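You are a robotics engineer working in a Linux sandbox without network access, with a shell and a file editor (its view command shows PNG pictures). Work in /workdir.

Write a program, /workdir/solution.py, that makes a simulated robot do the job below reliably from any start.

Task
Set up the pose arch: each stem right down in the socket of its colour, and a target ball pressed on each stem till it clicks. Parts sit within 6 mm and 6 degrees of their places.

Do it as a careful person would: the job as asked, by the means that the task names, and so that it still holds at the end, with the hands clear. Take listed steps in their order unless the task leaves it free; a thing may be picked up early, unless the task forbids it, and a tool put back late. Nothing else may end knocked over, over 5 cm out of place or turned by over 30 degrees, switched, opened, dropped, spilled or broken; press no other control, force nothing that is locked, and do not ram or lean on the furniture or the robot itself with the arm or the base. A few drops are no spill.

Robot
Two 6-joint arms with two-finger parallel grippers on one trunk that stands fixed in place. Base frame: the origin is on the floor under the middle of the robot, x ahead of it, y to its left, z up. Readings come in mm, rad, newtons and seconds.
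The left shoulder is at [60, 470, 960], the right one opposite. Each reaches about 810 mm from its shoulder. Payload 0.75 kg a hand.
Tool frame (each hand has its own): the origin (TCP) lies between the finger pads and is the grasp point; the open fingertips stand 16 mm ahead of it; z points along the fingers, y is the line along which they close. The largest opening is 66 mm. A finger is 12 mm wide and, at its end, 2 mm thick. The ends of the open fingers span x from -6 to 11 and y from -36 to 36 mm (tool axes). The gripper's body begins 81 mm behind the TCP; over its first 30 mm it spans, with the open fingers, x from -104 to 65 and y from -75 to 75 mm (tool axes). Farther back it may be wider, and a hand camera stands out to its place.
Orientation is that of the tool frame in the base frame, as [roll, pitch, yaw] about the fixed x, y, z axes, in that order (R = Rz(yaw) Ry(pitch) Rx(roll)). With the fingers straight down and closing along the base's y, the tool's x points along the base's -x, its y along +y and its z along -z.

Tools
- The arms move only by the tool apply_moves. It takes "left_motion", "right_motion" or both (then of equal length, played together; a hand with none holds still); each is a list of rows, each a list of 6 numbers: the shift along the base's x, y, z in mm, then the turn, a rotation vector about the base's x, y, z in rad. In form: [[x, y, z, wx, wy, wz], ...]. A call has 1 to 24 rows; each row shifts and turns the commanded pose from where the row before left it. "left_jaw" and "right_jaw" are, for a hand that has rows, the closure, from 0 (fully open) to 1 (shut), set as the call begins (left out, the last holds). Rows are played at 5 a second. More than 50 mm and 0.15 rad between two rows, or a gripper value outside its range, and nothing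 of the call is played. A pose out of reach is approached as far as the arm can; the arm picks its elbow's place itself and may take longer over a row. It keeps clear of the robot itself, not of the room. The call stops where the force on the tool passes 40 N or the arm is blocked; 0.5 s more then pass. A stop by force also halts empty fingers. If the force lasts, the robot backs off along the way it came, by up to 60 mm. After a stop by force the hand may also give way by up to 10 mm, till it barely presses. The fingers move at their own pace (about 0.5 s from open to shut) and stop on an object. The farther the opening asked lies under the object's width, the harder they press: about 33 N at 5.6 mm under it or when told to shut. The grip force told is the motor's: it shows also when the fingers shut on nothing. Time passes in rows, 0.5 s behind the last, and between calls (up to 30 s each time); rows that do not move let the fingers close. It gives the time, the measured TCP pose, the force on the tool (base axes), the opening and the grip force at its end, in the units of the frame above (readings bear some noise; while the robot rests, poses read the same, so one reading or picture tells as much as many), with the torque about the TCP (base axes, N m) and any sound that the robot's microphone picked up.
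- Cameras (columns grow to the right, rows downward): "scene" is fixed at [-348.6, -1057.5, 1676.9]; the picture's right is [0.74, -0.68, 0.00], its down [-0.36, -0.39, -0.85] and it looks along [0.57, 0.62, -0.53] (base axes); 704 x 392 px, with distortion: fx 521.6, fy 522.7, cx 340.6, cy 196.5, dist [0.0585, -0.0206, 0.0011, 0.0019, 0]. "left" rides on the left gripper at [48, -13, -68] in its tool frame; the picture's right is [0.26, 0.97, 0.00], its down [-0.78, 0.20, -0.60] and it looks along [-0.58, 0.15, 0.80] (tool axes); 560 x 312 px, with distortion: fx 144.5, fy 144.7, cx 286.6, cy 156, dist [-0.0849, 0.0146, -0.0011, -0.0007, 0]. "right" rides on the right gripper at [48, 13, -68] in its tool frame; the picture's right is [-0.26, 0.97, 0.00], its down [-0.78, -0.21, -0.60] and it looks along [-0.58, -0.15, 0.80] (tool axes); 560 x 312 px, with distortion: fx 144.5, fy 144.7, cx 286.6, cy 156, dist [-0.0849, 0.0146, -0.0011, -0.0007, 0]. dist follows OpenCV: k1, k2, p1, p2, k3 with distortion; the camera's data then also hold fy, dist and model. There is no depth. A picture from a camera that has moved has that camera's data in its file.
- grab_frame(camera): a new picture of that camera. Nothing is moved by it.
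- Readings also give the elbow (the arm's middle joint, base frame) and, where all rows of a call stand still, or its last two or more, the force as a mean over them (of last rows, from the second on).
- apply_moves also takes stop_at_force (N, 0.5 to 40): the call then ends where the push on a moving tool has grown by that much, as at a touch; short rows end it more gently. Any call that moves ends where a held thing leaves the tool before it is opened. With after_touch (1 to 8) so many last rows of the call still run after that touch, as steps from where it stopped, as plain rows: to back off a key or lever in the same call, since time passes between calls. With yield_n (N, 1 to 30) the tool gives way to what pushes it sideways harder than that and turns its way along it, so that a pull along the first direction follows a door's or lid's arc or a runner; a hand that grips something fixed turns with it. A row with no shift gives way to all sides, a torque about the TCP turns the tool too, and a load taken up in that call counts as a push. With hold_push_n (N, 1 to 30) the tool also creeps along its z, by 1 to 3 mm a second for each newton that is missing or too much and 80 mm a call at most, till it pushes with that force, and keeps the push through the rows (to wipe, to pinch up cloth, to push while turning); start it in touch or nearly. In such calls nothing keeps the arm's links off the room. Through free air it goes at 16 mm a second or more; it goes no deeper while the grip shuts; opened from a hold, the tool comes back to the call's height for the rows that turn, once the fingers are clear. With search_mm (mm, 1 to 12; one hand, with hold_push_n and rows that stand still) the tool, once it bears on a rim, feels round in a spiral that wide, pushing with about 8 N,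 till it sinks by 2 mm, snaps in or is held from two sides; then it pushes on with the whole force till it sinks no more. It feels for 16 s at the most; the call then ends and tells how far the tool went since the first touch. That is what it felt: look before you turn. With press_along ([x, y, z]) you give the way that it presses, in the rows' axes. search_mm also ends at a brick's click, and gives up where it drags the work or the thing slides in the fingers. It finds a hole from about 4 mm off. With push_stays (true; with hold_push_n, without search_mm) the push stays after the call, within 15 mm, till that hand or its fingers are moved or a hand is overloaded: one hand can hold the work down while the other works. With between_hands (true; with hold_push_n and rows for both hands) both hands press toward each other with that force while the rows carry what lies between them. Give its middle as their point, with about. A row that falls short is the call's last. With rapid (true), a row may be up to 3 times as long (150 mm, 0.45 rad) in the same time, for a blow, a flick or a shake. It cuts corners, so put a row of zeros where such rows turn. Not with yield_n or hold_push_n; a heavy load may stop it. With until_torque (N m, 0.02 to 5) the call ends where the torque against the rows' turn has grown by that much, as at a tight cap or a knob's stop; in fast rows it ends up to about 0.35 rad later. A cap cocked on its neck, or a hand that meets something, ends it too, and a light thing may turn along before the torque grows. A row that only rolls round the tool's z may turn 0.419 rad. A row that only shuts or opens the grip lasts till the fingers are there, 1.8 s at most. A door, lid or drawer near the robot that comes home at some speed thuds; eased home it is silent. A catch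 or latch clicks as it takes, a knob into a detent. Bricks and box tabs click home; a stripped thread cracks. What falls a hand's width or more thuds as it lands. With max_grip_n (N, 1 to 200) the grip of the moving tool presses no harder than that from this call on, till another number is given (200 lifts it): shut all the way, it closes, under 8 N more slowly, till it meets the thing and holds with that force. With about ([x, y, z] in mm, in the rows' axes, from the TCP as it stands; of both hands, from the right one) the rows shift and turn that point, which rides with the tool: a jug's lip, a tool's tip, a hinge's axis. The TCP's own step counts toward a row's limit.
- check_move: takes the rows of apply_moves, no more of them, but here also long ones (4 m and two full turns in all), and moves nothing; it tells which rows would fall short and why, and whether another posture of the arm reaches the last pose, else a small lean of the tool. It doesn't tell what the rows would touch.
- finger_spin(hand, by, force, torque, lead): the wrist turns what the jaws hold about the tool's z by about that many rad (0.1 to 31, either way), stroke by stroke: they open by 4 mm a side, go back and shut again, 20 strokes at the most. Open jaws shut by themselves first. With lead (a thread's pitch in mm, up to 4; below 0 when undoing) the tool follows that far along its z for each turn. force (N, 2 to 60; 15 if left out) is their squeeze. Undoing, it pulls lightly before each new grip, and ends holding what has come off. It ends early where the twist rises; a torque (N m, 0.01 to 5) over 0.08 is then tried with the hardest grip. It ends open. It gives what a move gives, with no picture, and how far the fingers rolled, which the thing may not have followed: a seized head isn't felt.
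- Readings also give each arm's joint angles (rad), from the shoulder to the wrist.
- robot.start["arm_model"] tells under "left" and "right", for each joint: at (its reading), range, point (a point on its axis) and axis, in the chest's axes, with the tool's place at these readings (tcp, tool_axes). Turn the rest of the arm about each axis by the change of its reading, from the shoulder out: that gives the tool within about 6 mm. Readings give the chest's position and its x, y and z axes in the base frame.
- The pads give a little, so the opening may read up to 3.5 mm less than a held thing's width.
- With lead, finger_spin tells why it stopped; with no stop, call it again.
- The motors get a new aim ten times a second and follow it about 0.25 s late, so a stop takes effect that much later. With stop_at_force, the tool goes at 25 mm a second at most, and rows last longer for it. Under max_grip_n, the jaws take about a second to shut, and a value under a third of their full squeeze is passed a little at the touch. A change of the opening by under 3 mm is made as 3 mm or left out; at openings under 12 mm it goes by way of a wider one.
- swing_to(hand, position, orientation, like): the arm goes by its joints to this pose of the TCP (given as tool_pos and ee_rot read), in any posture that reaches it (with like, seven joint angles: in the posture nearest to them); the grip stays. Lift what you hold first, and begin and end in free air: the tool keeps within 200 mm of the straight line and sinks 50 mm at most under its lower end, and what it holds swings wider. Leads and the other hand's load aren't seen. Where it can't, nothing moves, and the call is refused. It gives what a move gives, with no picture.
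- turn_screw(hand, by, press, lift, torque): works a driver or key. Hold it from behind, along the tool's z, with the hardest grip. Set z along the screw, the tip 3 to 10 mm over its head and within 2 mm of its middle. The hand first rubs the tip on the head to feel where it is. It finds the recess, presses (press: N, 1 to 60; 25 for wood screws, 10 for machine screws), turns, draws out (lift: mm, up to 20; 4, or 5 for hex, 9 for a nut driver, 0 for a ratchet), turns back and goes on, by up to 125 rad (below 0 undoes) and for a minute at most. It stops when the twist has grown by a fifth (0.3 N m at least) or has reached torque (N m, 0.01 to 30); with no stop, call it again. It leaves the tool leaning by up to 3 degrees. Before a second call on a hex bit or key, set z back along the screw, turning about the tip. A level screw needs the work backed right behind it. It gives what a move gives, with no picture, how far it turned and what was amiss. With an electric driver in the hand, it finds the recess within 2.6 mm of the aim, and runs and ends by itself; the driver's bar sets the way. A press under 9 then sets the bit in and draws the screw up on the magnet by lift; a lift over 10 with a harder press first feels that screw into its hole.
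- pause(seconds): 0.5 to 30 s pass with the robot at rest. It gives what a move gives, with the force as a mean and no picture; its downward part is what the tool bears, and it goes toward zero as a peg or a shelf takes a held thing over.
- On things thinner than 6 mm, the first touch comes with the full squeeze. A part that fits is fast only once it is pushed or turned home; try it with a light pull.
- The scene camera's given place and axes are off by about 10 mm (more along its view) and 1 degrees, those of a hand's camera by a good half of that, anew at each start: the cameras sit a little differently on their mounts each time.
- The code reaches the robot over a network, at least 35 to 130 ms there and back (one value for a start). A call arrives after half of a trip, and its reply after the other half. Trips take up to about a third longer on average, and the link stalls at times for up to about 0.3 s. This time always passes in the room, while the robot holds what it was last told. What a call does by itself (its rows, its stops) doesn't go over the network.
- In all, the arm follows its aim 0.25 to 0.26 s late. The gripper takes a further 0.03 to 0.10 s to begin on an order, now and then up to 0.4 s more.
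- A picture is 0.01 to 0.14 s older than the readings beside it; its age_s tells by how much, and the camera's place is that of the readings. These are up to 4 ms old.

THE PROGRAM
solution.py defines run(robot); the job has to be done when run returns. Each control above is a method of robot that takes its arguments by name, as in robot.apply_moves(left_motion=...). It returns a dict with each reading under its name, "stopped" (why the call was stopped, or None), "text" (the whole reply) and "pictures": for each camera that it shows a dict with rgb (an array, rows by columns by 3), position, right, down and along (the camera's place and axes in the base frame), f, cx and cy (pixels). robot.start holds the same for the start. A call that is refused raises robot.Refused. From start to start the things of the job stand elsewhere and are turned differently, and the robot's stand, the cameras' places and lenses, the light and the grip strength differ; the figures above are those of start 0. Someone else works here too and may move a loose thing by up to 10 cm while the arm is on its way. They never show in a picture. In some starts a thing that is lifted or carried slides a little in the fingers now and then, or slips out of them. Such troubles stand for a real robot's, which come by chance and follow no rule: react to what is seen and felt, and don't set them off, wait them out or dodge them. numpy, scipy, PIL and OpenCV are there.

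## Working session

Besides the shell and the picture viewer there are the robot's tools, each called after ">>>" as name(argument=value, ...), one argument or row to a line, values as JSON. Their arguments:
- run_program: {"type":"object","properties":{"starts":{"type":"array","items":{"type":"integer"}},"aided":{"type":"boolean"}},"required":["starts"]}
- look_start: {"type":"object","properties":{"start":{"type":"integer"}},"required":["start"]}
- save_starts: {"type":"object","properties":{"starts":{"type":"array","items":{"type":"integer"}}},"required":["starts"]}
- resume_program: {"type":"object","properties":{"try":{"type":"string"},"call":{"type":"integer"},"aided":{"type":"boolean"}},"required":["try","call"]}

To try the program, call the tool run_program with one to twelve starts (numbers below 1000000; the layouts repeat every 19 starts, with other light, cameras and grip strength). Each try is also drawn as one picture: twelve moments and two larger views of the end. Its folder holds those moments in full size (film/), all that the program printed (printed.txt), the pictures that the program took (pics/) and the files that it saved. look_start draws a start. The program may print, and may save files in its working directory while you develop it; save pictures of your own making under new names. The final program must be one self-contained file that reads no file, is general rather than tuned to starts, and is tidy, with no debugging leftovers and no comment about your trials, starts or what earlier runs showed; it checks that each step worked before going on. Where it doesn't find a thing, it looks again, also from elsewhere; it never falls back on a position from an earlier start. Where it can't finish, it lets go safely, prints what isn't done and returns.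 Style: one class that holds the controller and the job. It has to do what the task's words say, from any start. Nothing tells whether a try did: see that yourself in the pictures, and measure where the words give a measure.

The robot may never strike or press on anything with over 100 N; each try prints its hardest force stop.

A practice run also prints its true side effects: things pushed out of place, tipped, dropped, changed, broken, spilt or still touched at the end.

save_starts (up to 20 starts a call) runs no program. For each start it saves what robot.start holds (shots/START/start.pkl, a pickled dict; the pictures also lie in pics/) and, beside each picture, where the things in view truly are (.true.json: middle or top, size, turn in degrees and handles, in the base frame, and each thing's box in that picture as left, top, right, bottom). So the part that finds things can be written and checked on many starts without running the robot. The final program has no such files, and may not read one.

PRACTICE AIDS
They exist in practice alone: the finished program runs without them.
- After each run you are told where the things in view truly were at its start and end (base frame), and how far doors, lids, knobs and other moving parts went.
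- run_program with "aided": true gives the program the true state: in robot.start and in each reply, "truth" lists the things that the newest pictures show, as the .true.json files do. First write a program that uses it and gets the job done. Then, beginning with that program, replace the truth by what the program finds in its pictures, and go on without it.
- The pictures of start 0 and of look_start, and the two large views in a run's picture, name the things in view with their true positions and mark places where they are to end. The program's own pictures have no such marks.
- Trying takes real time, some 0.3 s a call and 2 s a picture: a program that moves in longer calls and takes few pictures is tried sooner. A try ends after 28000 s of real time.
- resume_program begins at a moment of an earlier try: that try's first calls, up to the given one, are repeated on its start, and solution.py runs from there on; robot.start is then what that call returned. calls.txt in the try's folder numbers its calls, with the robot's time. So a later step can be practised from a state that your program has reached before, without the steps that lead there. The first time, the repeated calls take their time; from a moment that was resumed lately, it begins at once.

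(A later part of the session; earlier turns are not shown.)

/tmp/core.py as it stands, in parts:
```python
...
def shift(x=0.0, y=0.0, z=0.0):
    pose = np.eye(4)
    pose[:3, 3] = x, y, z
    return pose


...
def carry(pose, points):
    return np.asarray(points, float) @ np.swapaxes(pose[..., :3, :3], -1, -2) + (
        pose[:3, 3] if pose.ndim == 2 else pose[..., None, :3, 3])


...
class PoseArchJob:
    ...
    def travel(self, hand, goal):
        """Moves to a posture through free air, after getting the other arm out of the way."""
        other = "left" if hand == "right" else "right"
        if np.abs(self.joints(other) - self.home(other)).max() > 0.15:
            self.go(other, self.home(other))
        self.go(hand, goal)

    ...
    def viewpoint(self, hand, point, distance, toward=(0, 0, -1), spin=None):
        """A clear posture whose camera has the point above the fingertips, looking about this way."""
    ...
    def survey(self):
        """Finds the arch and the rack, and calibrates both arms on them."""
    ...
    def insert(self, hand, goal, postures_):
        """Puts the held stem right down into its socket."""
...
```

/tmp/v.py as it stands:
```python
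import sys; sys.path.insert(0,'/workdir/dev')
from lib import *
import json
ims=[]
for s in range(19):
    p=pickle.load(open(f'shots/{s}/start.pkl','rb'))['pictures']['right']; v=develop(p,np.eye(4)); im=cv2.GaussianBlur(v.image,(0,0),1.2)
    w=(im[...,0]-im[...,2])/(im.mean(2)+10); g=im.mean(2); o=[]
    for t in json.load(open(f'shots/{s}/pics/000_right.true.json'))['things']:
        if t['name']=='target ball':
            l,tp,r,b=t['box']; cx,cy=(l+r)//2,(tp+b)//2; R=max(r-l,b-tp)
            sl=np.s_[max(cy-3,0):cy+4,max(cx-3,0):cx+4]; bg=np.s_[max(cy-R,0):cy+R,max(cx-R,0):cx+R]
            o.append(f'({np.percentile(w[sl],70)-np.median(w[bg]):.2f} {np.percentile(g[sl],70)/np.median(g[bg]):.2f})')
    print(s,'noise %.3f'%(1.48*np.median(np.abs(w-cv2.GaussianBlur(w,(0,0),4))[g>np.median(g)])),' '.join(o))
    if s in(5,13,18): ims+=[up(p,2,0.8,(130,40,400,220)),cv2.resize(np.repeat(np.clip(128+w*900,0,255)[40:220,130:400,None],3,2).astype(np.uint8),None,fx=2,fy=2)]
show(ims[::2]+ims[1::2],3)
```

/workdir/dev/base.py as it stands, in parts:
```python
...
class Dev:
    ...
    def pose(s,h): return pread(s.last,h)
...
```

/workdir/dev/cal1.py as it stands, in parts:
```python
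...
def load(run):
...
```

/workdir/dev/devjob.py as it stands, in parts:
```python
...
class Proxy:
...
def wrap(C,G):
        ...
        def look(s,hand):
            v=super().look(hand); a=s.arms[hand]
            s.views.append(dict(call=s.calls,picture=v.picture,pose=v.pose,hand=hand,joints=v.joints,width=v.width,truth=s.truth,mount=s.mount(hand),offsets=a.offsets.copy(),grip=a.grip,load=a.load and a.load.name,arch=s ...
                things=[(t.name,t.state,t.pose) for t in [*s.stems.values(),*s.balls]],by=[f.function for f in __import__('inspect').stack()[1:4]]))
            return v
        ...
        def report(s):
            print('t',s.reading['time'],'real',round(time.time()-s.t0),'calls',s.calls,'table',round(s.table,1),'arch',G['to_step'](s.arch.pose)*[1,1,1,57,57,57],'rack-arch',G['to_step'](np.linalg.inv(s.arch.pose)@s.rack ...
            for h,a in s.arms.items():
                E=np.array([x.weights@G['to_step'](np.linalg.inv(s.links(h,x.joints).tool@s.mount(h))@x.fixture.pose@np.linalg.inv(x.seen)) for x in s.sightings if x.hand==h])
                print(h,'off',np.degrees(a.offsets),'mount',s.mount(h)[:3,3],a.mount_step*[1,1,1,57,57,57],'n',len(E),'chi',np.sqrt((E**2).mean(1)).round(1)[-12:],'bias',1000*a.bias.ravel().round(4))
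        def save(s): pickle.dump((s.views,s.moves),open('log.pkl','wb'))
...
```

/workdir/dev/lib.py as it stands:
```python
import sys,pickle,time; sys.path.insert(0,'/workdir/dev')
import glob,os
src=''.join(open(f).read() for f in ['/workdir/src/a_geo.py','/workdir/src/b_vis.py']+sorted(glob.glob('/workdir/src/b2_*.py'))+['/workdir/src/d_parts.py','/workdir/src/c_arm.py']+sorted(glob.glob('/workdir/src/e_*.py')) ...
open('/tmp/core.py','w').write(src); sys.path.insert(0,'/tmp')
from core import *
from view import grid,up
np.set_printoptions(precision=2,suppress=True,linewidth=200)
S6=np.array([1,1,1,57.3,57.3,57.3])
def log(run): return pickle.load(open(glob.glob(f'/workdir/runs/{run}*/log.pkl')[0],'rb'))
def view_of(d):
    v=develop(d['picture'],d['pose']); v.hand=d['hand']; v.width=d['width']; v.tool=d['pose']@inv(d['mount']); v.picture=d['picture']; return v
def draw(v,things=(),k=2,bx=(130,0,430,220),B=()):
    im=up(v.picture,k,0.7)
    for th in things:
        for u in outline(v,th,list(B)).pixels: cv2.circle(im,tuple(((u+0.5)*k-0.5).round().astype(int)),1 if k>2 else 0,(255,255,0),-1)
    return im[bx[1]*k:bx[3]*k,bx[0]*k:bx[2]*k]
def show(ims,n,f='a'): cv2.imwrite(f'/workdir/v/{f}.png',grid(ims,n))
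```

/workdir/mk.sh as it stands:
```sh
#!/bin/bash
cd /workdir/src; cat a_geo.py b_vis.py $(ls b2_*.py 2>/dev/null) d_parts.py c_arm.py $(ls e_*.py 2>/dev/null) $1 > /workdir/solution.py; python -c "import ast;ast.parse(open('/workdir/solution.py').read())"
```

View /workdir/v/a.png

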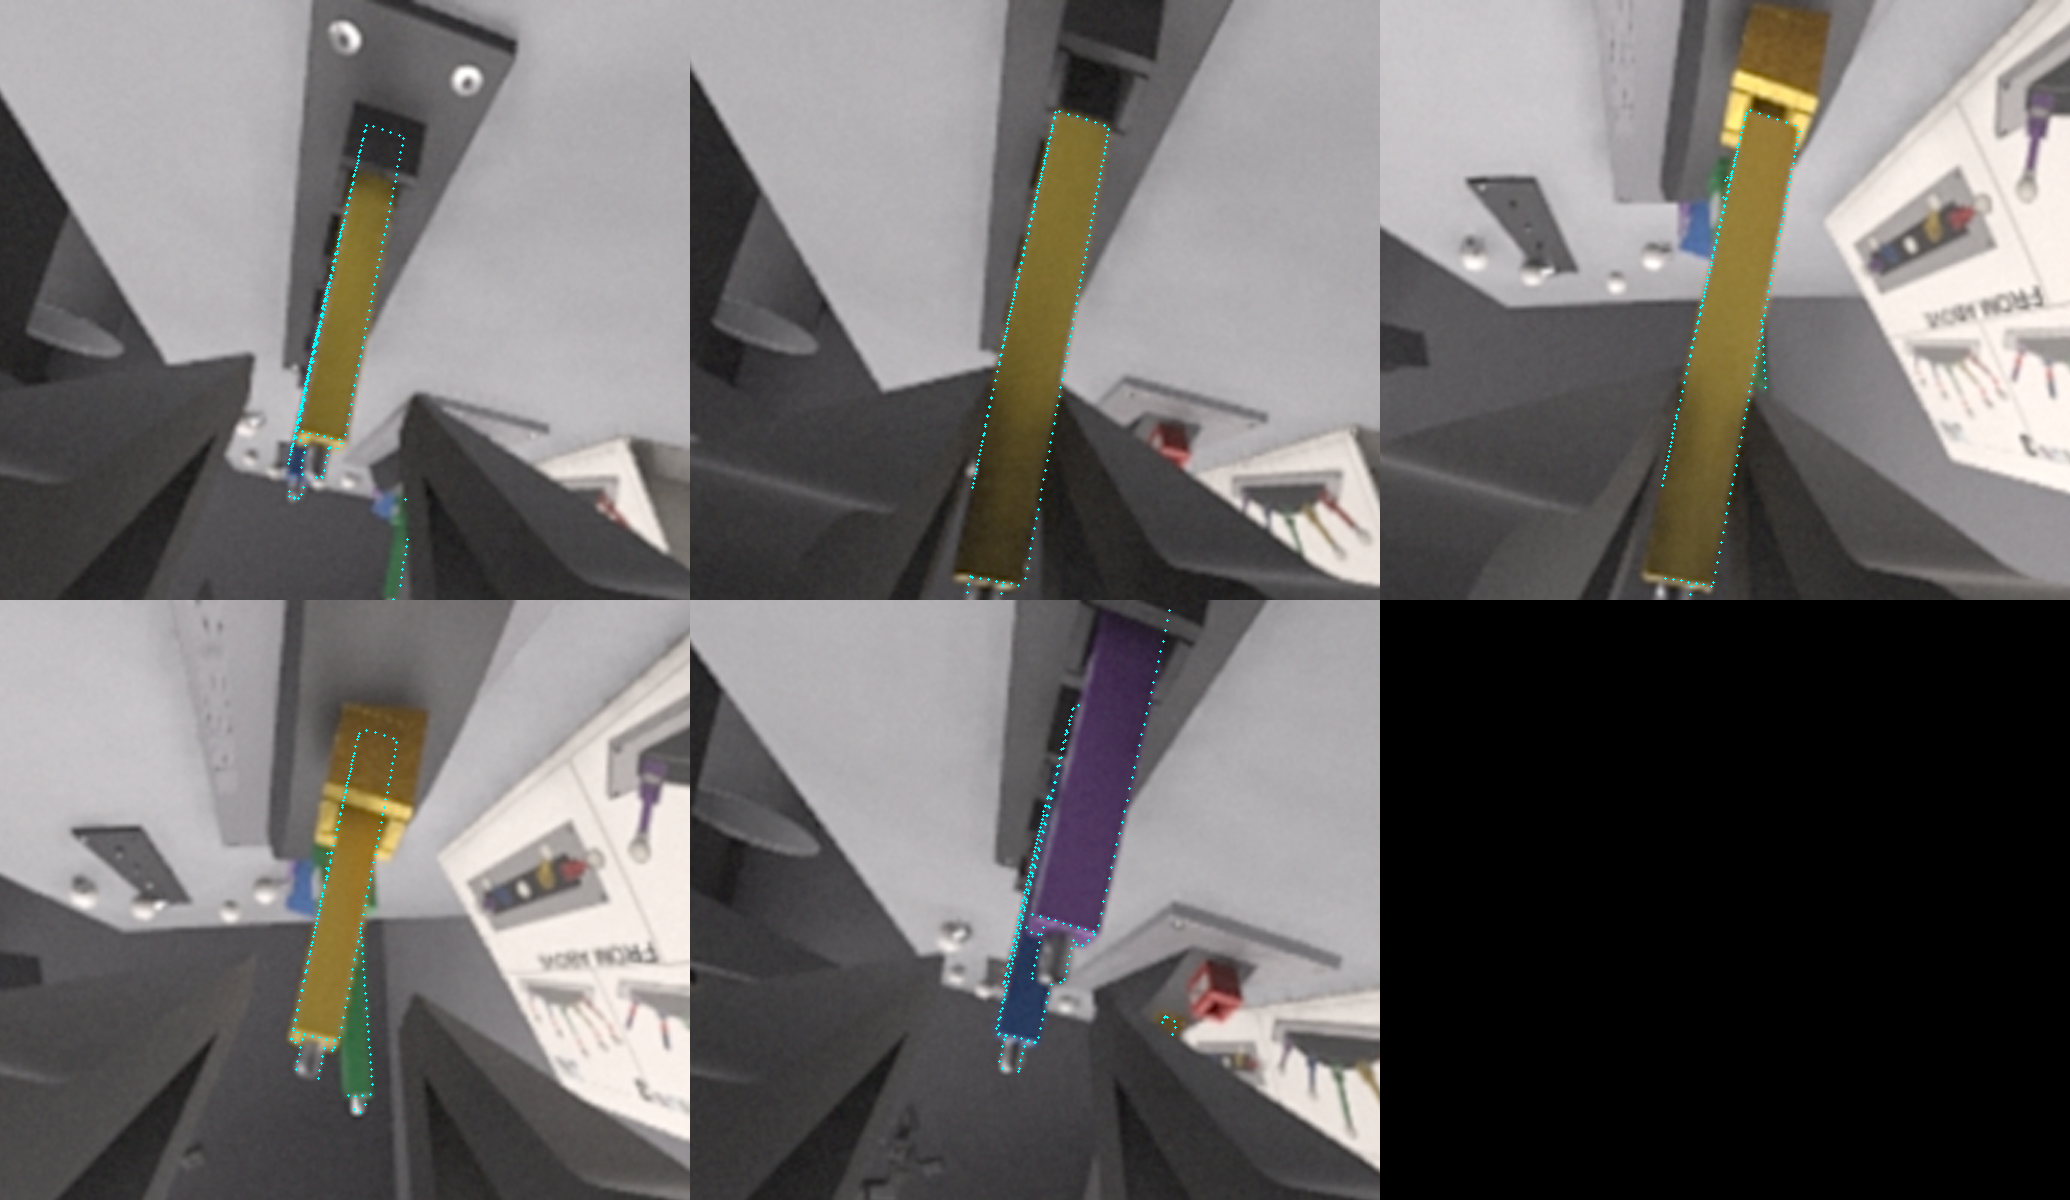

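```bash
cd /workdir; sed -i "s/if t\['name'\]=='target ball':/if t['name']=='target ball' and 'box' in t:/" /tmp/v.py; python /tmp/v.py && python -c "
import cv2; im=cv2.imread('v/a.png'); cv2.imwrite('v/a.png',cv2.resize(im,None,fx=.75,fy=.75,interpolation=cv2.INTER_AREA))"
```

```text
0 noise 0.003 (0.06 1.03) (0.06 1.21) (0.07 1.27)
1 noise 0.006 (0.04 1.43) (0.03 1.46) (0.03 1.33) (0.04 1.50)
2 noise 0.003 (0.06 1.39) (0.07 1.42) (0.08 1.64) (0.06 1.34) (0.07 1.51)
3 noise 0.003 (0.05 1.50) (0.05 1.47) (0.04 2.18) (0.04 1.43)
4 noise 0.006 (0.04 1.54) (0.04 1.28) (0.04 1.36) (0.03 1.24) (0.05 1.41)
5 noise 0.006 (0.06 1.53) (0.07 1.38) (0.06 2.63) (0.06 1.47) (0.05 1.61)
6 noise 0.004 (0.06 1.52) (0.06 1.45) (0.05 1.50) (0.06 1.49) (0.06 1.56)
7 noise 0.003 (0.06 1.51) (0.05 1.93) (0.05 2.38) (0.05 1.28) (0.06 1.48)
8 noise 0.007 (0.05 1.48) (0.05 1.56) (0.04 1.65) (0.06 1.44)
9 noise 0.004 (0.05 1.18) (0.06 1.44) (0.05 1.25)
10 noise 0.003 (0.05 1.44) (0.06 1.37) (0.06 1.38) (0.04 1.23)
11 noise 0.006 (0.05 1.49) (0.05 1.56) (0.05 1.26) (0.05 1.54)
12 noise 0.002 (0.06 1.37) (0.06 1.49) (0.06 1.40)
13 noise 0.004 (0.05 1.37) (0.06 1.46) (0.06 1.49) (0.04 1.25)
14 noise 0.005 (0.04 1.45) (0.05 1.38) (0.06 1.45) (0.05 1.55) (0.05 1.35)
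15 noise 0.005 (0.06 1.44) (0.06 1.52) (0.05 1.31) (0.06 1.42)
16 noise 0.003 (0.05 1.48) (0.05 1.84) (0.06 1.52) (0.05 1.29) (0.05 1.40)
17 noise 0.005 (0.06 1.39) (0.05 1.36) (0.06 1.57) (0.05 1.23)
18 noise 0.006 (0.06 1.48) (0.05 1.69) (0.05 1.34) (0.05 1.84) (0.05 1.34)
```

View /workdir/v/a.png

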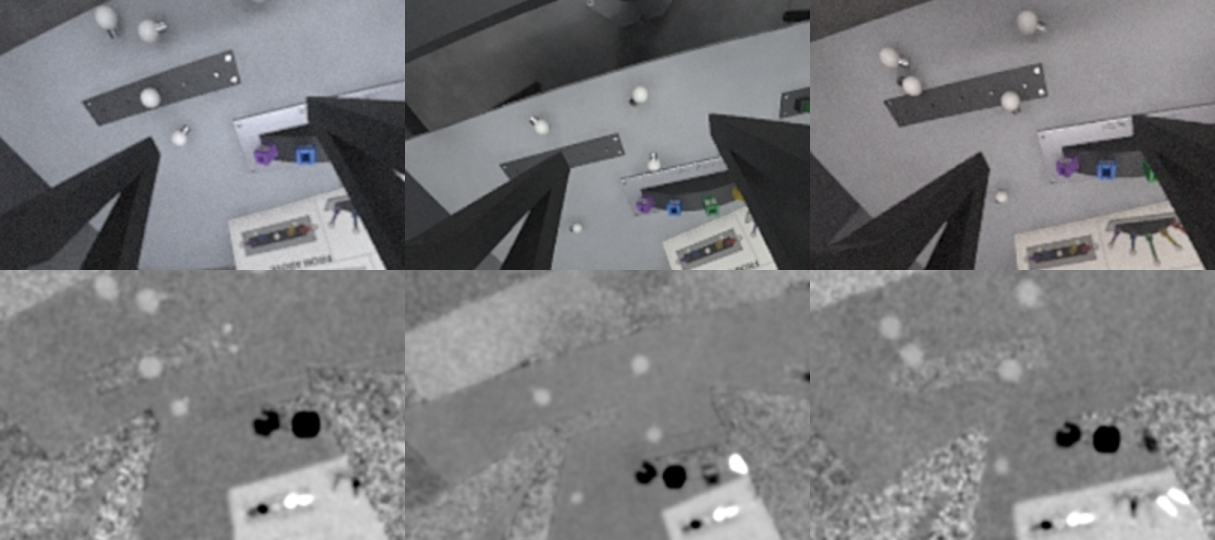

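```bash
cd /workdir/src; cat > z_t4.py <<'E'

import sys,pickle,time; sys.path.insert(0,'/workdir/dev')
from devjob import wrap
S6=np.array([1,1,1,57.3,57.3,57.3])
def run(robot):
    J=wrap(PoseArchJob,globals())(robot)
    try:
        J.survey()
        X,Y=carry(J.arch.pose,[-140,20,0])[:2]
        LAY=pickle.load(open('/workdir/dev/layouts.pkl','rb')); import os
        (X0,Y0),B=LAY[int(os.getcwd().split('start')[-1])%19]
        W=J.arch.pose@inv(shift(X0+140,Y0-20,740))
        for p in ((X-50,Y-120),(X-50,Y-380),(X+130,Y-280),(X+130,Y-440)):
            J.travel('right',J.viewpoint('right',np.array([*p,754]),250)); J.look('right')
        for c in B:
            p=carry(W,c)
            for tw in ((0.3,0.45,-1),(0.3,-0.45,-1)):
                q=J.viewpoint('right',p,140,tw)
                if q is not None: J.travel('right',q); J.look('right')
        J.report()
    finally: J.save()
E
cd ..; ./mk.sh z_t4.py
```

```text
(no output)
```

>>> run_program(
  starts=[5,8,10,18,14,7],
  aided=true,
)

```text
start 5: the program ran to its end; ended at 85 s after 61 calls; force stops 0; side effects: none; picture: runs/011_start5/film.png
truly, at the start (base frame, mm): red stem middle [370.0, 275.0, 788.0], turned -90.0 degrees; yellow stem middle [370.0, 410.0, 798.0], turned -90.0 degrees; green stem middle [370.0, 230.0, 808.0], turned -90.0 degrees; blue stem middle [370.0, 320.0, 798.0], turned -90.0 degrees; purple stem middle [370.0, 365.0, 788.0], turned -90.0 degrees; target ball middle [284.0, -63.0, 753.0], turned 162.0 degrees; target ball middle [450.0, -240.0, 753.0], turned 123.0 degrees; target ball middle [370.0, -250.0, 765.0], turned 90.0 degrees; target ball middle [290.0, -210.0, 753.0], turned 88.0 degrees; target ball middle [262.0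, -263.0, 752.0], turned 94.0 degrees
truly, at the end (base frame, mm): red stem middle [370.0, 275.0, 788.0], turned -90.0 degrees; yellow stem middle [370.0, 410.0, 798.0], turned -90.0 degrees; green stem middle [370.0, 230.0, 808.0], turned -90.0 degrees; blue stem middle [370.0, 320.0, 798.0], turned -90.0 degrees; target ball middle [284.0, -63.0, 753.0], turned 162.0 degrees; target ball middle [450.0, -240.0, 753.0], turned 123.0 degrees; target ball middle [370.0, -250.0, 765.0], turned 90.0 degrees; target ball middle [290.0, -210.0, 753.0], turned 88.0 degrees; target ball middle [262.0, -263.0, 752.0], turned 94.0 degrees
t 84.8 real 106 calls 61 table 740.0 arch [505.38  31.3  739.98   0.     0.     0.31] rack-arch [-139.88  289.64    0.      0.      0.     -0.05]
left off [ 0.73 -0.04  0.14 -1.35  1.81 -2.19] mount [ 45.83 -13.85 -73.45] [-0.04  0.06  0.05  0.04  0.27 -0.04] n 8 chi [1.1 0.9 0.7 0.4 0.6 0.4 1.1 0.4] bias [-0.7  1.6  0.4 -1.  -2.2 -4.3  0.4  2.   1.2  0.2 -1.1  0.9]
right off [ 1.55  0.59 -0.94 -2.97  1.13  2.96] mount [ 41.13  12.64 -68.62] [-0.02 -0.   -0.01 -0.18 -0.26  0.05] n 7 chi [1.2 0.9 0.6 1.2 0.6 0.6 0.8] bias [-5.1 -0.4  2.2 -2.   0.3 -6.3  3.4 -3.6  0.2  2.2  1.1  2.6]

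start 8: the program ran to its end; ended at 104 s after 64 calls; force stops 0; side effects: none; picture: runs/011_start8/film.png
truly, at the start (base frame, mm): red stem middle [420.0, 275.0, 788.0], turned -90.0 degrees; yellow stem middle [420.0, 410.0, 798.0], turned -90.0 degrees; green stem middle [420.0, 230.0, 808.0], turned -90.0 degrees; blue stem middle [420.0, 320.0, 798.0], turned -90.0 degrees; purple stem middle [420.0, 365.0, 788.0], turned -90.0 degrees; target ball middle [483.0, -213.0, 753.0], turned -44.0 degrees; target ball middle [343.0, -212.0, 753.0], turned -15.0 degrees; target ball middle [383.0, -266.0, 754.0], turned 121.0 degrees; target ball middle [336.0, -358.0, 753.0], turned 175.0 degrees; target ball middle [477.0, -379.0, 753.0], turned -43.0 degrees; leaflet middle [748.0, -108.0, 873.0], turned -93.0 degrees
truly, at the end (base frame, mm): red stem middle [420.0, 275.0, 788.0], turned -90.0 degrees; yellow stem middle [420.0, 410.0, 798.0], turned -90.0 degrees; green stem middle [420.0, 230.0, 808.0], turned -90.0 degrees; blue stem middle [420.0, 320.0, 798.0], turned -90.0 degrees; purple stem middle [420.0, 365.0, 788.0], turned -90.0 degrees; target ball middle [483.0, -213.0, 753.0], turned -44.0 degrees; target ball middle [343.0, -212.0, 753.0], turned -15.0 degrees; target ball middle [383.0, -266.0, 754.0], turned 121.0 degrees; target ball middle [336.0, -358.0, 753.0], turned 175.0 degrees; target ball middle [477.0, -379.0, 753.0], turned -43.0 degrees; leaflet middle [748.0, -108.0, 873.0], turned -93.0 degrees
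t 103.8 real 123 calls 64 table 739.4 arch [560.57  28.19 739.37   0.     0.     0.05] rack-arch [-141.31  289.71    0.      0.      0.      0.15]
left off [ 0.69  0.38 -0.73 -2.22  0.93  1.6 ] mount [ 52.37 -12.05 -68.52] [ 0.02  0.25  0.05 -0.04  0.06  0.03] n 9 chi [0.6 0.7 0.7 1.  0.8 0.6 0.9 0.9 0.7] bias [ 0.8  2.8  1.7  4.3  0.1  3.3 -5.3  1.2  0.1 -3.  -1.6 -2.7]
right off [ 1.13  0.3  -0.4  -2.81 -0.19 -0.34] mount [ 42.99  13.38 -69.13] [-0.07 -0.1   0.06 -0.07  0.04 -0.01] n 6 chi [0.6 1.3 0.8 0.4 1.6 1. ] bias [ 1.9  2.5  2.4 -1.4  1.1  0.4  2.2 -1.  -0.3  0.2  1.2  2.1]

start 10: the program ran to its end; ended at 103 s after 65 calls; force stops 0; side effects: none; picture: runs/011_start10/film.png
truly, at the start (base frame, mm): red stem middle [420.0, 275.0, 788.0], turned -90.0 degrees; yellow stem middle [420.0, 410.0, 798.0], turned -90.0 degrees; green stem middle [420.0, 230.0, 808.0], turned -90.0 degrees; blue stem middle [420.0, 320.0, 798.0], turned -90.0 degrees; purple stem middle [420.0, 365.0, 788.0], turned -90.0 degrees; target ball middle [487.0, -104.0, 755.0], turned -130.0 degrees; target ball middle [517.0, -226.0, 752.0], turned -85.0 degrees; target ball middle [524.0, -184.0, 752.0], turned 51.0 degrees; target ball middle [601.0, -338.0, 753.0], turned 124.0 degrees; target ball middle [548.0, -435.0, 753.0], turned 164.0 degrees
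truly, at the end (base frame, mm): red stem middle [420.0, 275.0, 788.0], turned -90.0 degrees; yellow stem middle [420.0, 410.0, 798.0], turned -90.0 degrees; green stem middle [420.0, 230.0, 808.0], turned -90.0 degrees; blue stem middle [420.0, 320.0, 798.0], turned -90.0 degrees; purple stem middle [420.0, 365.0, 788.0], turned -90.0 degrees; target ball middle [487.0, -104.0, 755.0], turned -130.0 degrees; target ball middle [517.0, -226.0, 752.0], turned -85.0 degrees; target ball middle [524.0, -184.0, 752.0], turned 51.0 degrees; target ball middle [601.0, -338.0, 753.0], turned 124.0 degrees; target ball middle [548.0, -435.0, 753.0], turned 164.0 degrees
t 102.6 real 116 calls 65 table 738.4 arch [560.06  26.59 738.41   0.     0.    -0.11] rack-arch [-140.27  288.96    0.      0.      0.     -0.03]
left off [ 1.66  0.24 -0.02 -5.06 -0.26  0.53] mount [ 50.39 -17.67 -73.69] [ 0.02 -0.07  0.04  0.07 -0.17  0.01] n 9 chi [4.8 0.6 3.6 0.6 1.2 0.2 0.7 0.5 0.6] bias [ 1.9  2.7 -0.2 -0.6 -2.9  0.  -4.   1.1  0.6 -2.1 -0.8  2.7]
right off [ 0.85  0.6  -0.35 -2.95  0.58 -1.15] mount [ 43.69  14.78 -64.17] [ 0.01  0.07  0.01  0.15 -0.03 -0.02] n 6 chi [1.  1.  0.8 0.3 0.2 0.8] bias [-0.5  0.1  3.3 -0.2 -0.1 -2.2  0.3 -0.3  2.5  2.8 -1.6  2. ]

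start 18: the program ran to its end; ended at 95 s after 61 calls; force stops 0; side effects: none; picture: runs/011_start18/film.png
truly, at the start (base frame, mm): red stem middle [370.0, 275.0, 788.0], turned -90.0 degrees; yellow stem middle [370.0, 410.0, 798.0], turned -90.0 degrees; green stem middle [370.0, 230.0, 808.0], turned -90.0 degrees; blue stem middle [370.0, 320.0, 798.0], turned -90.0 degrees; purple stem middle [370.0, 365.0, 788.0], turned -90.0 degrees; target ball middle [295.0, -119.0, 753.0], turned 59.0 degrees; target ball middle [390.0, -171.0, 758.0], turned 5.0 degrees; target ball middle [581.0, -250.0, 753.0], turned -40.0 degrees; target ball middle [332.0, -318.0, 753.0], turned 37.0 degrees; target ball middle [292.0, -322.0, 753.0], turned 139.0 degrees
truly, at the end (base frame, mm): red stem middle [370.0, 275.0, 788.0], turned -90.0 degrees; yellow stem middle [370.0, 410.0, 798.0], turned -90.0 degrees; green stem middle [370.0, 230.0, 808.0], turned -90.0 degrees; blue stem middle [370.0, 320.0, 798.0], turned -90.0 degrees; purple stem middle [370.0, 365.0, 788.0], turned -90.0 degrees; target ball middle [390.0, -171.0, 758.0], turned 5.0 degrees; target ball middle [581.0, -250.0, 753.0], turned -40.0 degrees; target ball middle [332.0, -318.0, 753.0], turned 37.0 degrees; target ball middle [292.0, -322.0, 753.0], turned 139.0 degrees
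t 94.6 real 106 calls 61 table 739.4 arch [511.66  30.31 739.4    0.     0.     0.12] rack-arch [-139.87  290.19    0.      0.      0.      0.03]
left off [ 0.66  0.22 -0.11 -1.61 -0.13  2.49] mount [ 47.04  -5.96 -70.37] [-0.05  0.03  0.13  0.41  0.01  0.04] n 8 chi [0.5 0.7 0.3 1.  0.8 0.4 1.2 0.4] bias [ 0.6  4.8 -1.3 -0.6  1.1 -1.9 -4.1 -0.5  0.   1.  -0.9  0.9]
right off [ 0.63  0.34 -0.43 -1.32 -0.49 -2.9 ] mount [ 48.96   7.67 -68.32] [-0.    0.01 -0.05  0.15 -0.09 -0.05] n 6 chi [1.8 1.2 0.8 0.3 0.3 0.7] bias [ 3.   4.1 -1.3 -1.3  0.3  1.9  1.7  4.9 -0.3 -3.6 -1.1  0.5]

start 14: the program ran to its end; ended at 109 s after 66 calls; force stops 0; side effects: none; picture: runs/011_start14/film.png
truly, at the start (base frame, mm): red stem middle [420.0, 275.0, 788.0], turned -90.0 degrees; yellow stem middle [420.0, 410.0, 798.0], turned -90.0 degrees; green stem middle [420.0, 230.0, 808.0], turned -90.0 degrees; blue stem middle [420.0, 320.0, 798.0], turned -90.0 degrees; purple stem middle [420.0, 365.0, 788.0], turned -90.0 degrees; target ball middle [426.0, -101.0, 754.0], turned 80.0 degrees; target ball middle [519.0, -192.0, 753.0], turned -76.0 degrees; target ball middle [337.0, -161.0, 753.0], turned -130.0 degrees; target ball middle [309.0, -343.0, 753.0], turned 173.0 degrees; target ball middle [348.0, -396.0, 753.0], turned -9.0 degrees
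truly, at the end (base frame, mm): red stem middle [420.0, 275.0, 788.0], turned -90.0 degrees; yellow stem middle [420.0, 410.0, 798.0], turned -90.0 degrees; green stem middle [420.0, 230.0, 808.0], turned -90.0 degrees; blue stem middle [420.0, 320.0, 798.0], turned -90.0 degrees; purple stem middle [420.0, 365.0, 788.0], turned -90.0 degrees; target ball middle [426.0, -101.0, 754.0], turned 80.0 degrees; target ball middle [519.0, -192.0, 753.0], turned -76.0 degrees; target ball middle [337.0, -161.0, 753.0], turned -130.0 degrees; target ball middle [309.0, -343.0, 753.0], turned 173.0 degrees; target ball middle [348.0, -396.0, 753.0], turned -9.0 degrees
t 108.8 real 121 calls 66 table 738.1 arch [560.72  25.21 738.13   0.     0.    -0.24] rack-arch [-140.67  289.91    0.      0.      0.      0.  ]
left off [ 0.45  0.3  -0.25 -2.4  -0.55 -0.2 ] mount [ 56.22 -10.01 -70.53] [ 0.04  0.14 -0.03  0.04 -0.17 -0.  ] n 9 chi [0.6 0.4 1.1 0.7 0.6 0.4 0.9 1.2 0.3] bias [ 1.1  6.3  1.1  0.2  0.2 -2.6 -2.5  3.4 -1.5  2.1  0.7  0. ]
right off [ 1.04  0.49 -0.16 -3.7   0.    4.13] mount [ 42.98   9.61 -65.4 ] [ 0.01  0.05  0.04  0.   -0.07  0.06] n 7 chi [1.3 1.1 1.  0.7 0.6 0.9 1.1] bias [ 0.2  0.2 -0.6 -1.5 -0.5 -1.1  0.4  2.3  0.7  2.5  0.7  1.1]

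start 7: the program ran to its end; ended at 101 s after 62 calls; force stops 0; side effects: none; picture: runs/011_start7/film.png
truly, at the start (base frame, mm): red stem middle [370.0, 175.0, 788.0], turned -90.0 degrees; yellow stem middle [370.0, 310.0, 798.0], turned -90.0 degrees; green stem middle [370.0, 130.0, 808.0], turned -90.0 degrees; blue stem middle [370.0, 220.0, 798.0], turned -90.0 degrees; purple stem middle [370.0, 265.0, 788.0], turned -90.0 degrees; target ball middle [282.0, -271.0, 753.0], turned -129.0 degrees; target ball middle [352.0, -294.0, 759.0], turned -69.0 degrees; target ball middle [358.0, -354.0, 759.0], turned 68.0 degrees; target ball middle [481.0, -305.0, 753.0], turned 1.0 degrees; target ball middle [300.0, -422.0, 753.0], turned -41.0 degrees
truly, at the end (base frame, mm): red stem middle [370.0, 175.0, 788.0], turned -90.0 degrees; yellow stem middle [370.0, 310.0, 798.0], turned -90.0 degrees; green stem middle [370.0, 130.0, 808.0], turned -90.0 degrees; blue stem middle [370.0, 220.0, 798.0], turned -90.0 degrees; purple stem middle [370.0, 265.0, 788.0], turned -90.0 degrees; target ball middle [282.0, -271.0, 753.0], turned -129.0 degrees; target ball middle [352.0, -294.0, 759.0], turned -69.0 degrees; target ball middle [358.0, -354.0, 759.0], turned 68.0 degrees; target ball middle [481.0, -305.0, 753.0], turned 1.0 degrees; target ball middle [300.0, -422.0, 753.0], turned -41.0 degrees
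t 101.0 real 119 calls 62 table 740.5 arch [512.08 -63.78 740.51   0.     0.     0.81] rack-arch [-139.31  290.64    0.      0.      0.     -0.07]
left off [-0.57 -0.08 -0.09  2.94  0.68 -1.57] mount [ 51.02 -16.41 -68.91] [-0.1   0.04  0.17 -0.3   0.42 -0.03] n 9 chi [1.6 0.7 1.3 0.4 1.4 0.7 1.  1.3 1.3] bias [ 0.1  2.5  1.5  1.2 -1.2 -0.9 -4.2  2.7  1.1 -0.2 -1.1 -1.2]
right off [ 1.03  0.28 -0.37 -0.71 -1.92 -1.74] mount [ 42.4   12.86 -74.4 ] [ 0.02 -0.01 -0.02 -0.26 -0.23 -0.03] n 8 chi [0.3 0.8 0.5 1.  1.3 0.1 0.3 0.6] bias [ 2.   5.3  0.2 -1.7  2.4  2.7  0.   1.8 -2.4 -1.7 -0.3  1.2]
```

```bash
cd /workdir/src; ls -la; cat mk.sh; cat a_geo.py
```

```text
total 92
drwxr-xr-x 2 agent agent  4096 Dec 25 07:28 .
drwxr-xr-x 9 agent agent  4096 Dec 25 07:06 ..
-rw-r--r-- 1 agent agent 11092 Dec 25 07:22 a_geo.py
-rw-r--r-- 1 agent agent 11567 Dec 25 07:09 b_vis.py
-rw-r--r-- 1 agent agent 20106 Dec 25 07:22 c_arm.py
-rw-r--r-- 1 agent agent  2052 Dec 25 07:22 d_parts.py
-rw-r--r-- 1 agent agent  5021 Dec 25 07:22 e_plan.py
-rw-r--r-- 1 agent agent  8280 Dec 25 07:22 e_work.py
-rw-r--r-- 1 agent agent   744 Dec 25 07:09 z_t1.py
-rw-r--r-- 1 agent agent  2562 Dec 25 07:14 z_t2.py
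-rw-r--r-- 1 agent agent   581 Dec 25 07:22 z_t3.py
-rw-r--r-- 1 agent agent   862 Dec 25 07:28 z_t4.py
"""Sets up the pose arch: five stems into their sockets, then a target ball onto each stem.

Everything is found by fitting the known shapes of the parts to the pictures of the hand
cameras. The same pictures calibrate the arms. A part that no single hand can both fetch and
fit is laid on the table in between and taken up again.

Lengths are in mm. A pose is a 4 x 4 matrix; a step is a shift and a rotation vector.
"""
from itertools import product
from types import SimpleNamespace as Record

import cv2
import numpy as np
from numpy.linalg import inv, norm
from scipy.ndimage import gaussian_filter1d, maximum_filter
from scipy.optimize import least_squares
from scipy.spatial import ConvexHull, cKDTree
from scipy.spatial.transform import Rotation

# The robot.
SIDES = {"left": 1, "right": -1}
SHOULDER = np.array([60.0, 470.0, 960.0])
UPPER_ARM, ELBOW_BEND, FOREARM, HAND = 305.94, 0.1974, 300.0, 199.8
JOINT_MIN = np.array([-3.054, -1.815, 0.035, -3.054, -1.833, -3.054])
JOINT_MAX = np.array([3.054, 1.222, 3.107, 3.054, 2.199, 3.054])
JOINT_SAG = np.array([0, 3.1, 3.1, 3.0, 3.0, 0]) * 1e-3  # rad for each N m of weight
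JOINT_PLAY = np.array([5.0, 6.5, 8.0, 2.5, 3.0, 2.5]) * 1e-3  # rad, lost to friction
JOINT_PLAY_LOADED = np.array([0, 1.0, 0, 0, 0, 0]) * 1e-3  # and this for each N m
JOINT_STIFFNESS = np.array([43, 265, 227, 65, 140, 25])  # N m for each rad
JOINT_LEVER = np.array([550, 550, 400, 150, 200, 60])  # mm at the tool for each rad
WIDEST = 66.0
FINGERTIP = 15.25
PAD_X = 3.0

# The parts.
TABLE = 740.0
HUES = {"red": 0, "yellow": 47, "green": 137, "blue": 216, "purple": 280}
STEM_LENGTH = {"green": 124, "red": 84, "blue": 104, "purple": 84, "yellow": 104}  # in rack order
SOCKET_TILT = {"red": (-36, 0), "yellow": (-18, -18), "green": (0, 0), "blue": (18, -18), "purple": (36, 0)}
STEM_WIDTH, PIN_LENGTH, PIN_RADIUS, SOCKET_DEPTH = 11.6, 9.3, 3.0, 27.0
BALL_RADIUS, COLLAR_RADIUS, COLLAR_END = 14.0, 8.0, 24.0


class Setback(Exception):
    """A step did not work out; it may be tried again."""


# ---------------------------------------------------------------------------------- poses

def shift(x=0.0, y=0.0, z=0.0):
    pose = np.eye(4)
    pose[:3, 3] = x, y, z
    return pose


def turn(axis, degrees):
    i, j = {"x": (1, 2), "y": (2, 0), "z": (0, 1)}[axis]
    cos, sin = np.cos(np.radians(degrees)), np.sin(np.radians(degrees))
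    poses = np.tile(np.eye(4), np.shape(degrees) + (1, 1))
    poses[..., i, i], poses[..., i, j], poses[..., j, i], poses[..., j, j] = cos, -sin, sin, cos
    return poses


def from_step(steps):
    steps = np.asarray(steps, float)
    poses = np.zeros(steps.shape[:-1] + (4, 4))
    poses[..., :3, :3] = Rotation.from_rotvec(steps[..., 3:]).as_matrix()
    poses[..., :3, 3], poses[..., 3, 3] = steps[..., :3], 1
    return poses


def to_step(poses):
    return np.concatenate([poses[..., :3, 3], Rotation.from_matrix(poses[..., :3, :3]).as_rotvec()], -1)


def carry(pose, points):
    return np.asarray(points, float) @ np.swapaxes(pose[..., :3, :3], -1, -2) + (
        pose[:3, 3] if pose.ndim == 2 else pose[..., None, :3, 3])


def unit(vectors):
    return vectors / (norm(vectors, axis=-1, keepdims=True) + 1e-12)


def angle(a, b):
    return np.degrees(np.arccos(np.clip(np.sum(unit(a) * unit(b), -1), -1, 1)))


def spread(mm, degrees):
    """The uncertainty of a pose, as a step."""
    return np.r_[np.broadcast_to(mm, 3), np.radians(np.broadcast_to(degrees, 3))]


DOWN, UP = turn("y", 180), np.array([0.0, 0.0, 1.0])


# ----------------------------------------------------------------------------- kinematics

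def links(hand, q):
    """The arm at joint angles q: its joints' places and axes, and the pose of the tool."""
    a, bend = np.degrees(np.moveaxis(q, -1, 0)), np.degrees(ELBOW_BEND)
    base = shift(*SHOULDER * (1, SIDES[hand], 1)) @ turn("z", a[0])
    elbow = base @ turn("y", a[1] + bend) @ shift(z=UPPER_ARM)
    wrist = elbow @ turn("y", a[2] - bend) @ shift(z=FOREARM) @ turn("z", a[3])
    tool = wrist @ turn("y", a[4]) @ turn("z", a[5]) @ shift(z=HAND)
    joints = ((base, 2), (base, 1), (elbow, 1), (wrist, 2), (wrist, 1), (tool, 2))
    return Record(tool=tool, points=np.stack([frame[..., :3, 3] for frame, _ in joints], -2),
                  axes=np.stack([frame[..., :3, axis] for frame, axis in joints], -2))


def postures(hand, poses):
    """The two sets of joint angles (wrist bent either way) for each pose; NaN if out of reach."""
    wrist = poses[..., :3, 3] - HAND * poses[..., :3, 2] - SHOULDER * (1, SIDES[hand], 1)
    span = norm(wrist, axis=-1)
    swing = np.arctan2(wrist[..., 1], wrist[..., 0])
    with np.errstate(invalid="ignore"):
        bend = np.arccos((span ** 2 - UPPER_ARM ** 2 - FOREARM ** 2) / (2 * UPPER_ARM * FOREARM))
    lean = np.arccos(wrist[..., 2] / span) - np.arctan2(FOREARM * np.sin(bend), UPPER_ARM + FOREARM * np.cos(bend))
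    cs, ss, cp, sp = np.cos(swing), np.sin(swing), np.cos(lean + bend), np.sin(lean + bend)
    forearm = np.stack([cs * cp, ss * cp, -sp, -ss, cs, 0 * cs, cs * sp, ss * sp, cp], -1)
    m = forearm.reshape(span.shape + (3, 3)) @ poses[..., :3, :3]
    return np.stack([np.stack([swing, lean - ELBOW_BEND, bend + ELBOW_BEND,
                               np.arctan2(way * m[..., 1, 2], way * m[..., 0, 2]),
                               way * np.arccos(np.clip(m[..., 2, 2], -1, 1)),
                               np.arctan2(way * m[..., 2, 1], -way * m[..., 2, 0])], -1) for way in (1, -1)], -2)


def nearest_posture(hand, pose, near):
    both = postures(hand, pose)
    return both[np.argmin(np.abs(both - near).sum(1))]


def ease(q):
    """How far (rad) a posture is from the joint limits, the stretched arm and the straight wrist."""
    limits = np.minimum(q - JOINT_MIN, JOINT_MAX - q).min(-1) - 0.04
    return np.nan_to_num(np.minimum(limits, np.minimum(q[..., 2] - 0.45, np.abs(q[..., 4]) - 0.2)), nan=-1)


def weight(hand, q):
    """The torque (N m) of the arm's own weight on each joint, for each of several postures."""
    arm = links(hand, q)
    masses = ((0.8, arm.points[:, 1:3].mean(1, keepdims=True), 1), (0.75, arm.points[:, 2:4].mean(1, keepdims=True), 2),
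              (0.8, carry(arm.tool, [[-8, 0, -115]]), 5))
    return sum(kg * 9.81e-3 * (np.cross(centre - arm.points, [0, 0, -1]) * arm.axes).sum(2) * (np.arange(6) <= last)
               for kg, centre, last in masses)


# --------------------------------------------------------------------------------- shapes

def box(x, y, z):
    """The corners of a box; each argument is a (from, to) pair or a centred size."""
    return np.array(list(product(*[(-s / 2, s / 2) if np.isscalar(s) else s for s in (x, y, z)])), float)


def cylinder(radius, low, high):
    around = np.arange(24) * np.pi / 12
    return np.array([(radius * np.cos(a), radius * np.sin(a), z) for a in around for z in (low, high)])


def sphere(radius, count):
    z, around = (np.arange(count) + 0.5) * 2 / count - 1, np.arange(count) * np.pi * (3 - 5 ** 0.5)
    return radius * np.c_[np.sqrt(1 - z * z) * np.cos(around), np.sqrt(1 - z * z) * np.sin(around), z]


def solid(corners, look=None):
    """A convex body. Its look is a colour, 'dark', 'plain', or None if its edges are not to be used."""
    hull = ConvexHull(corners)
    face, corner = np.nonzero(hull.neighbors > np.arange(len(hull.neighbors))[:, None])
    normals = np.stack([hull.equations[face, :3], hull.equations[hull.neighbors[face, corner], :3]], 1)
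    ends = corners[np.stack([hull.simplices[face, (corner + k) % 3] for k in (1, 2)], 1)]
    real = normals.prod(1).sum(1) < 0.99999
    centre = corners.mean(0)
    return Record(look=look, corners=corners, ends=ends[real], normals=normals[real], centre=centre,
                  radius=norm(corners - centre, axis=1).max(), planes=np.unique(hull.equations.round(5), axis=0))


def socket_mouth(colour):
    """The pose of a socket's mouth on the arch, whose origin is on the table under its middle."""
    across, lean = SOCKET_TILT[colour]
    return shift(z=-148.2) @ turn("x", across) @ shift(z=210) @ turn("y", lean) @ shift(z=31.5)


def arch_solids():
    arc = np.linspace(-1, 1, 33) * np.arccos(158 / 209.9)
    body = np.array([(x, 209.9 * np.sin(a), 209.9 * np.cos(a) - 148.7) for x in (-25.9, 25.9) for a in arc])
    return [solid(box(118.5, 347.8, (0, 9.4)), "plain"), solid(body, "plain")] + [
        solid(carry(socket_mouth(colour), box(24.4, 24.4, (-44, 0))), colour) for colour in HUES]


def rack_cup(colour):
    """The pose of a stem's foot in the rack."""
    return shift(0, 45 * (list(STEM_LENGTH).index(colour) - 2), 6)


def rack_solids():
    return [solid(box(49.4, 249.4, (0, 6)), "plain")] + [
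        solid(carry(rack_cup(colour), box(21.5, 21.5, (0, 19.8))), "plain") for colour in HUES]


def stem_solids(colour):
    """A stem has its origin in its foot and its z toward the pin."""
    shoulder = STEM_LENGTH[colour] - PIN_LENGTH
    return [solid(box(STEM_WIDTH, STEM_WIDTH, (0, shoulder)), colour),
            solid(cylinder(PIN_RADIUS, shoulder - 1, STEM_LENGTH[colour]), "plain")]


def ball_solids():
    """A ball has its origin in the sphere's middle and its collar toward -z."""
    return [solid(sphere(BALL_RADIUS, 400), "plain"), solid(cylinder(COLLAR_RADIUS, -COLLAR_END, -8), "plain")]


def finger_section(z, width, side, margin=0.0):
    """The corners of a finger's cross-section at z, in the tool's frame."""
    levels = (-81, -30, FINGERTIP)
    x_low, x_high, inner, outer = (np.interp(z, levels, values) for values in (
        (-24, -17.6, -1.7), (24, 17.4, 8.25), (4.4, 4.4, 0), (44, 21.5, 1.9)))
    return box((x_low - margin, x_high + margin), side * (width / 2 + np.array([inner - margin, outer + margin])), (z,))


def finger_solids(width):
    """The fingers' front parts, whose shape is exact, and a generous hull of the rest."""
    return [solid(np.vstack([finger_section(z, width, side, margin) for z, margin in sections]), look)
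            for side in (1, -1)
            for sections, look in ((((FINGERTIP, 0), (-24, 0)), "dark"), (((-21, 1), (-45, 5), (-81, 5)), None))]


def hand_points(width):
    """Points on the hand, each with the room that it needs."""
    fingers = np.vstack([finger_section(z, width, side) for side in (1, -1) for z in np.linspace(FINGERTIP, -81, 14)])
    body = np.array(list(product(np.linspace(-35, 35, 5), np.linspace(-75, 75, 9), (-81, -111))) +
                    list(product(np.linspace(-104, 65, 11), (-28, 0, 28), (-81, -110, -140))) +
                    list(product((40, 62), (-30, -10, 10, 30), (-62,))), float)
    points = np.vstack([fingers, body])
    return points, np.interp(points[:, 2], (-81, 5, FINGERTIP), (8, 1, 0))


def distances(points, body, reach):
    """How far points lie outside a solid; right where this is under reach, else too little."""
    far = norm(points - body.centre, axis=1) - body.radius
    close = far < reach
    if len(body.planes) < 100 and close.any():
        far[close] = (points[close] @ body.planes[:, :3].T + body.planes[:, 3]).max(1)
    return far
cat: mk.sh: No such file or directory
```

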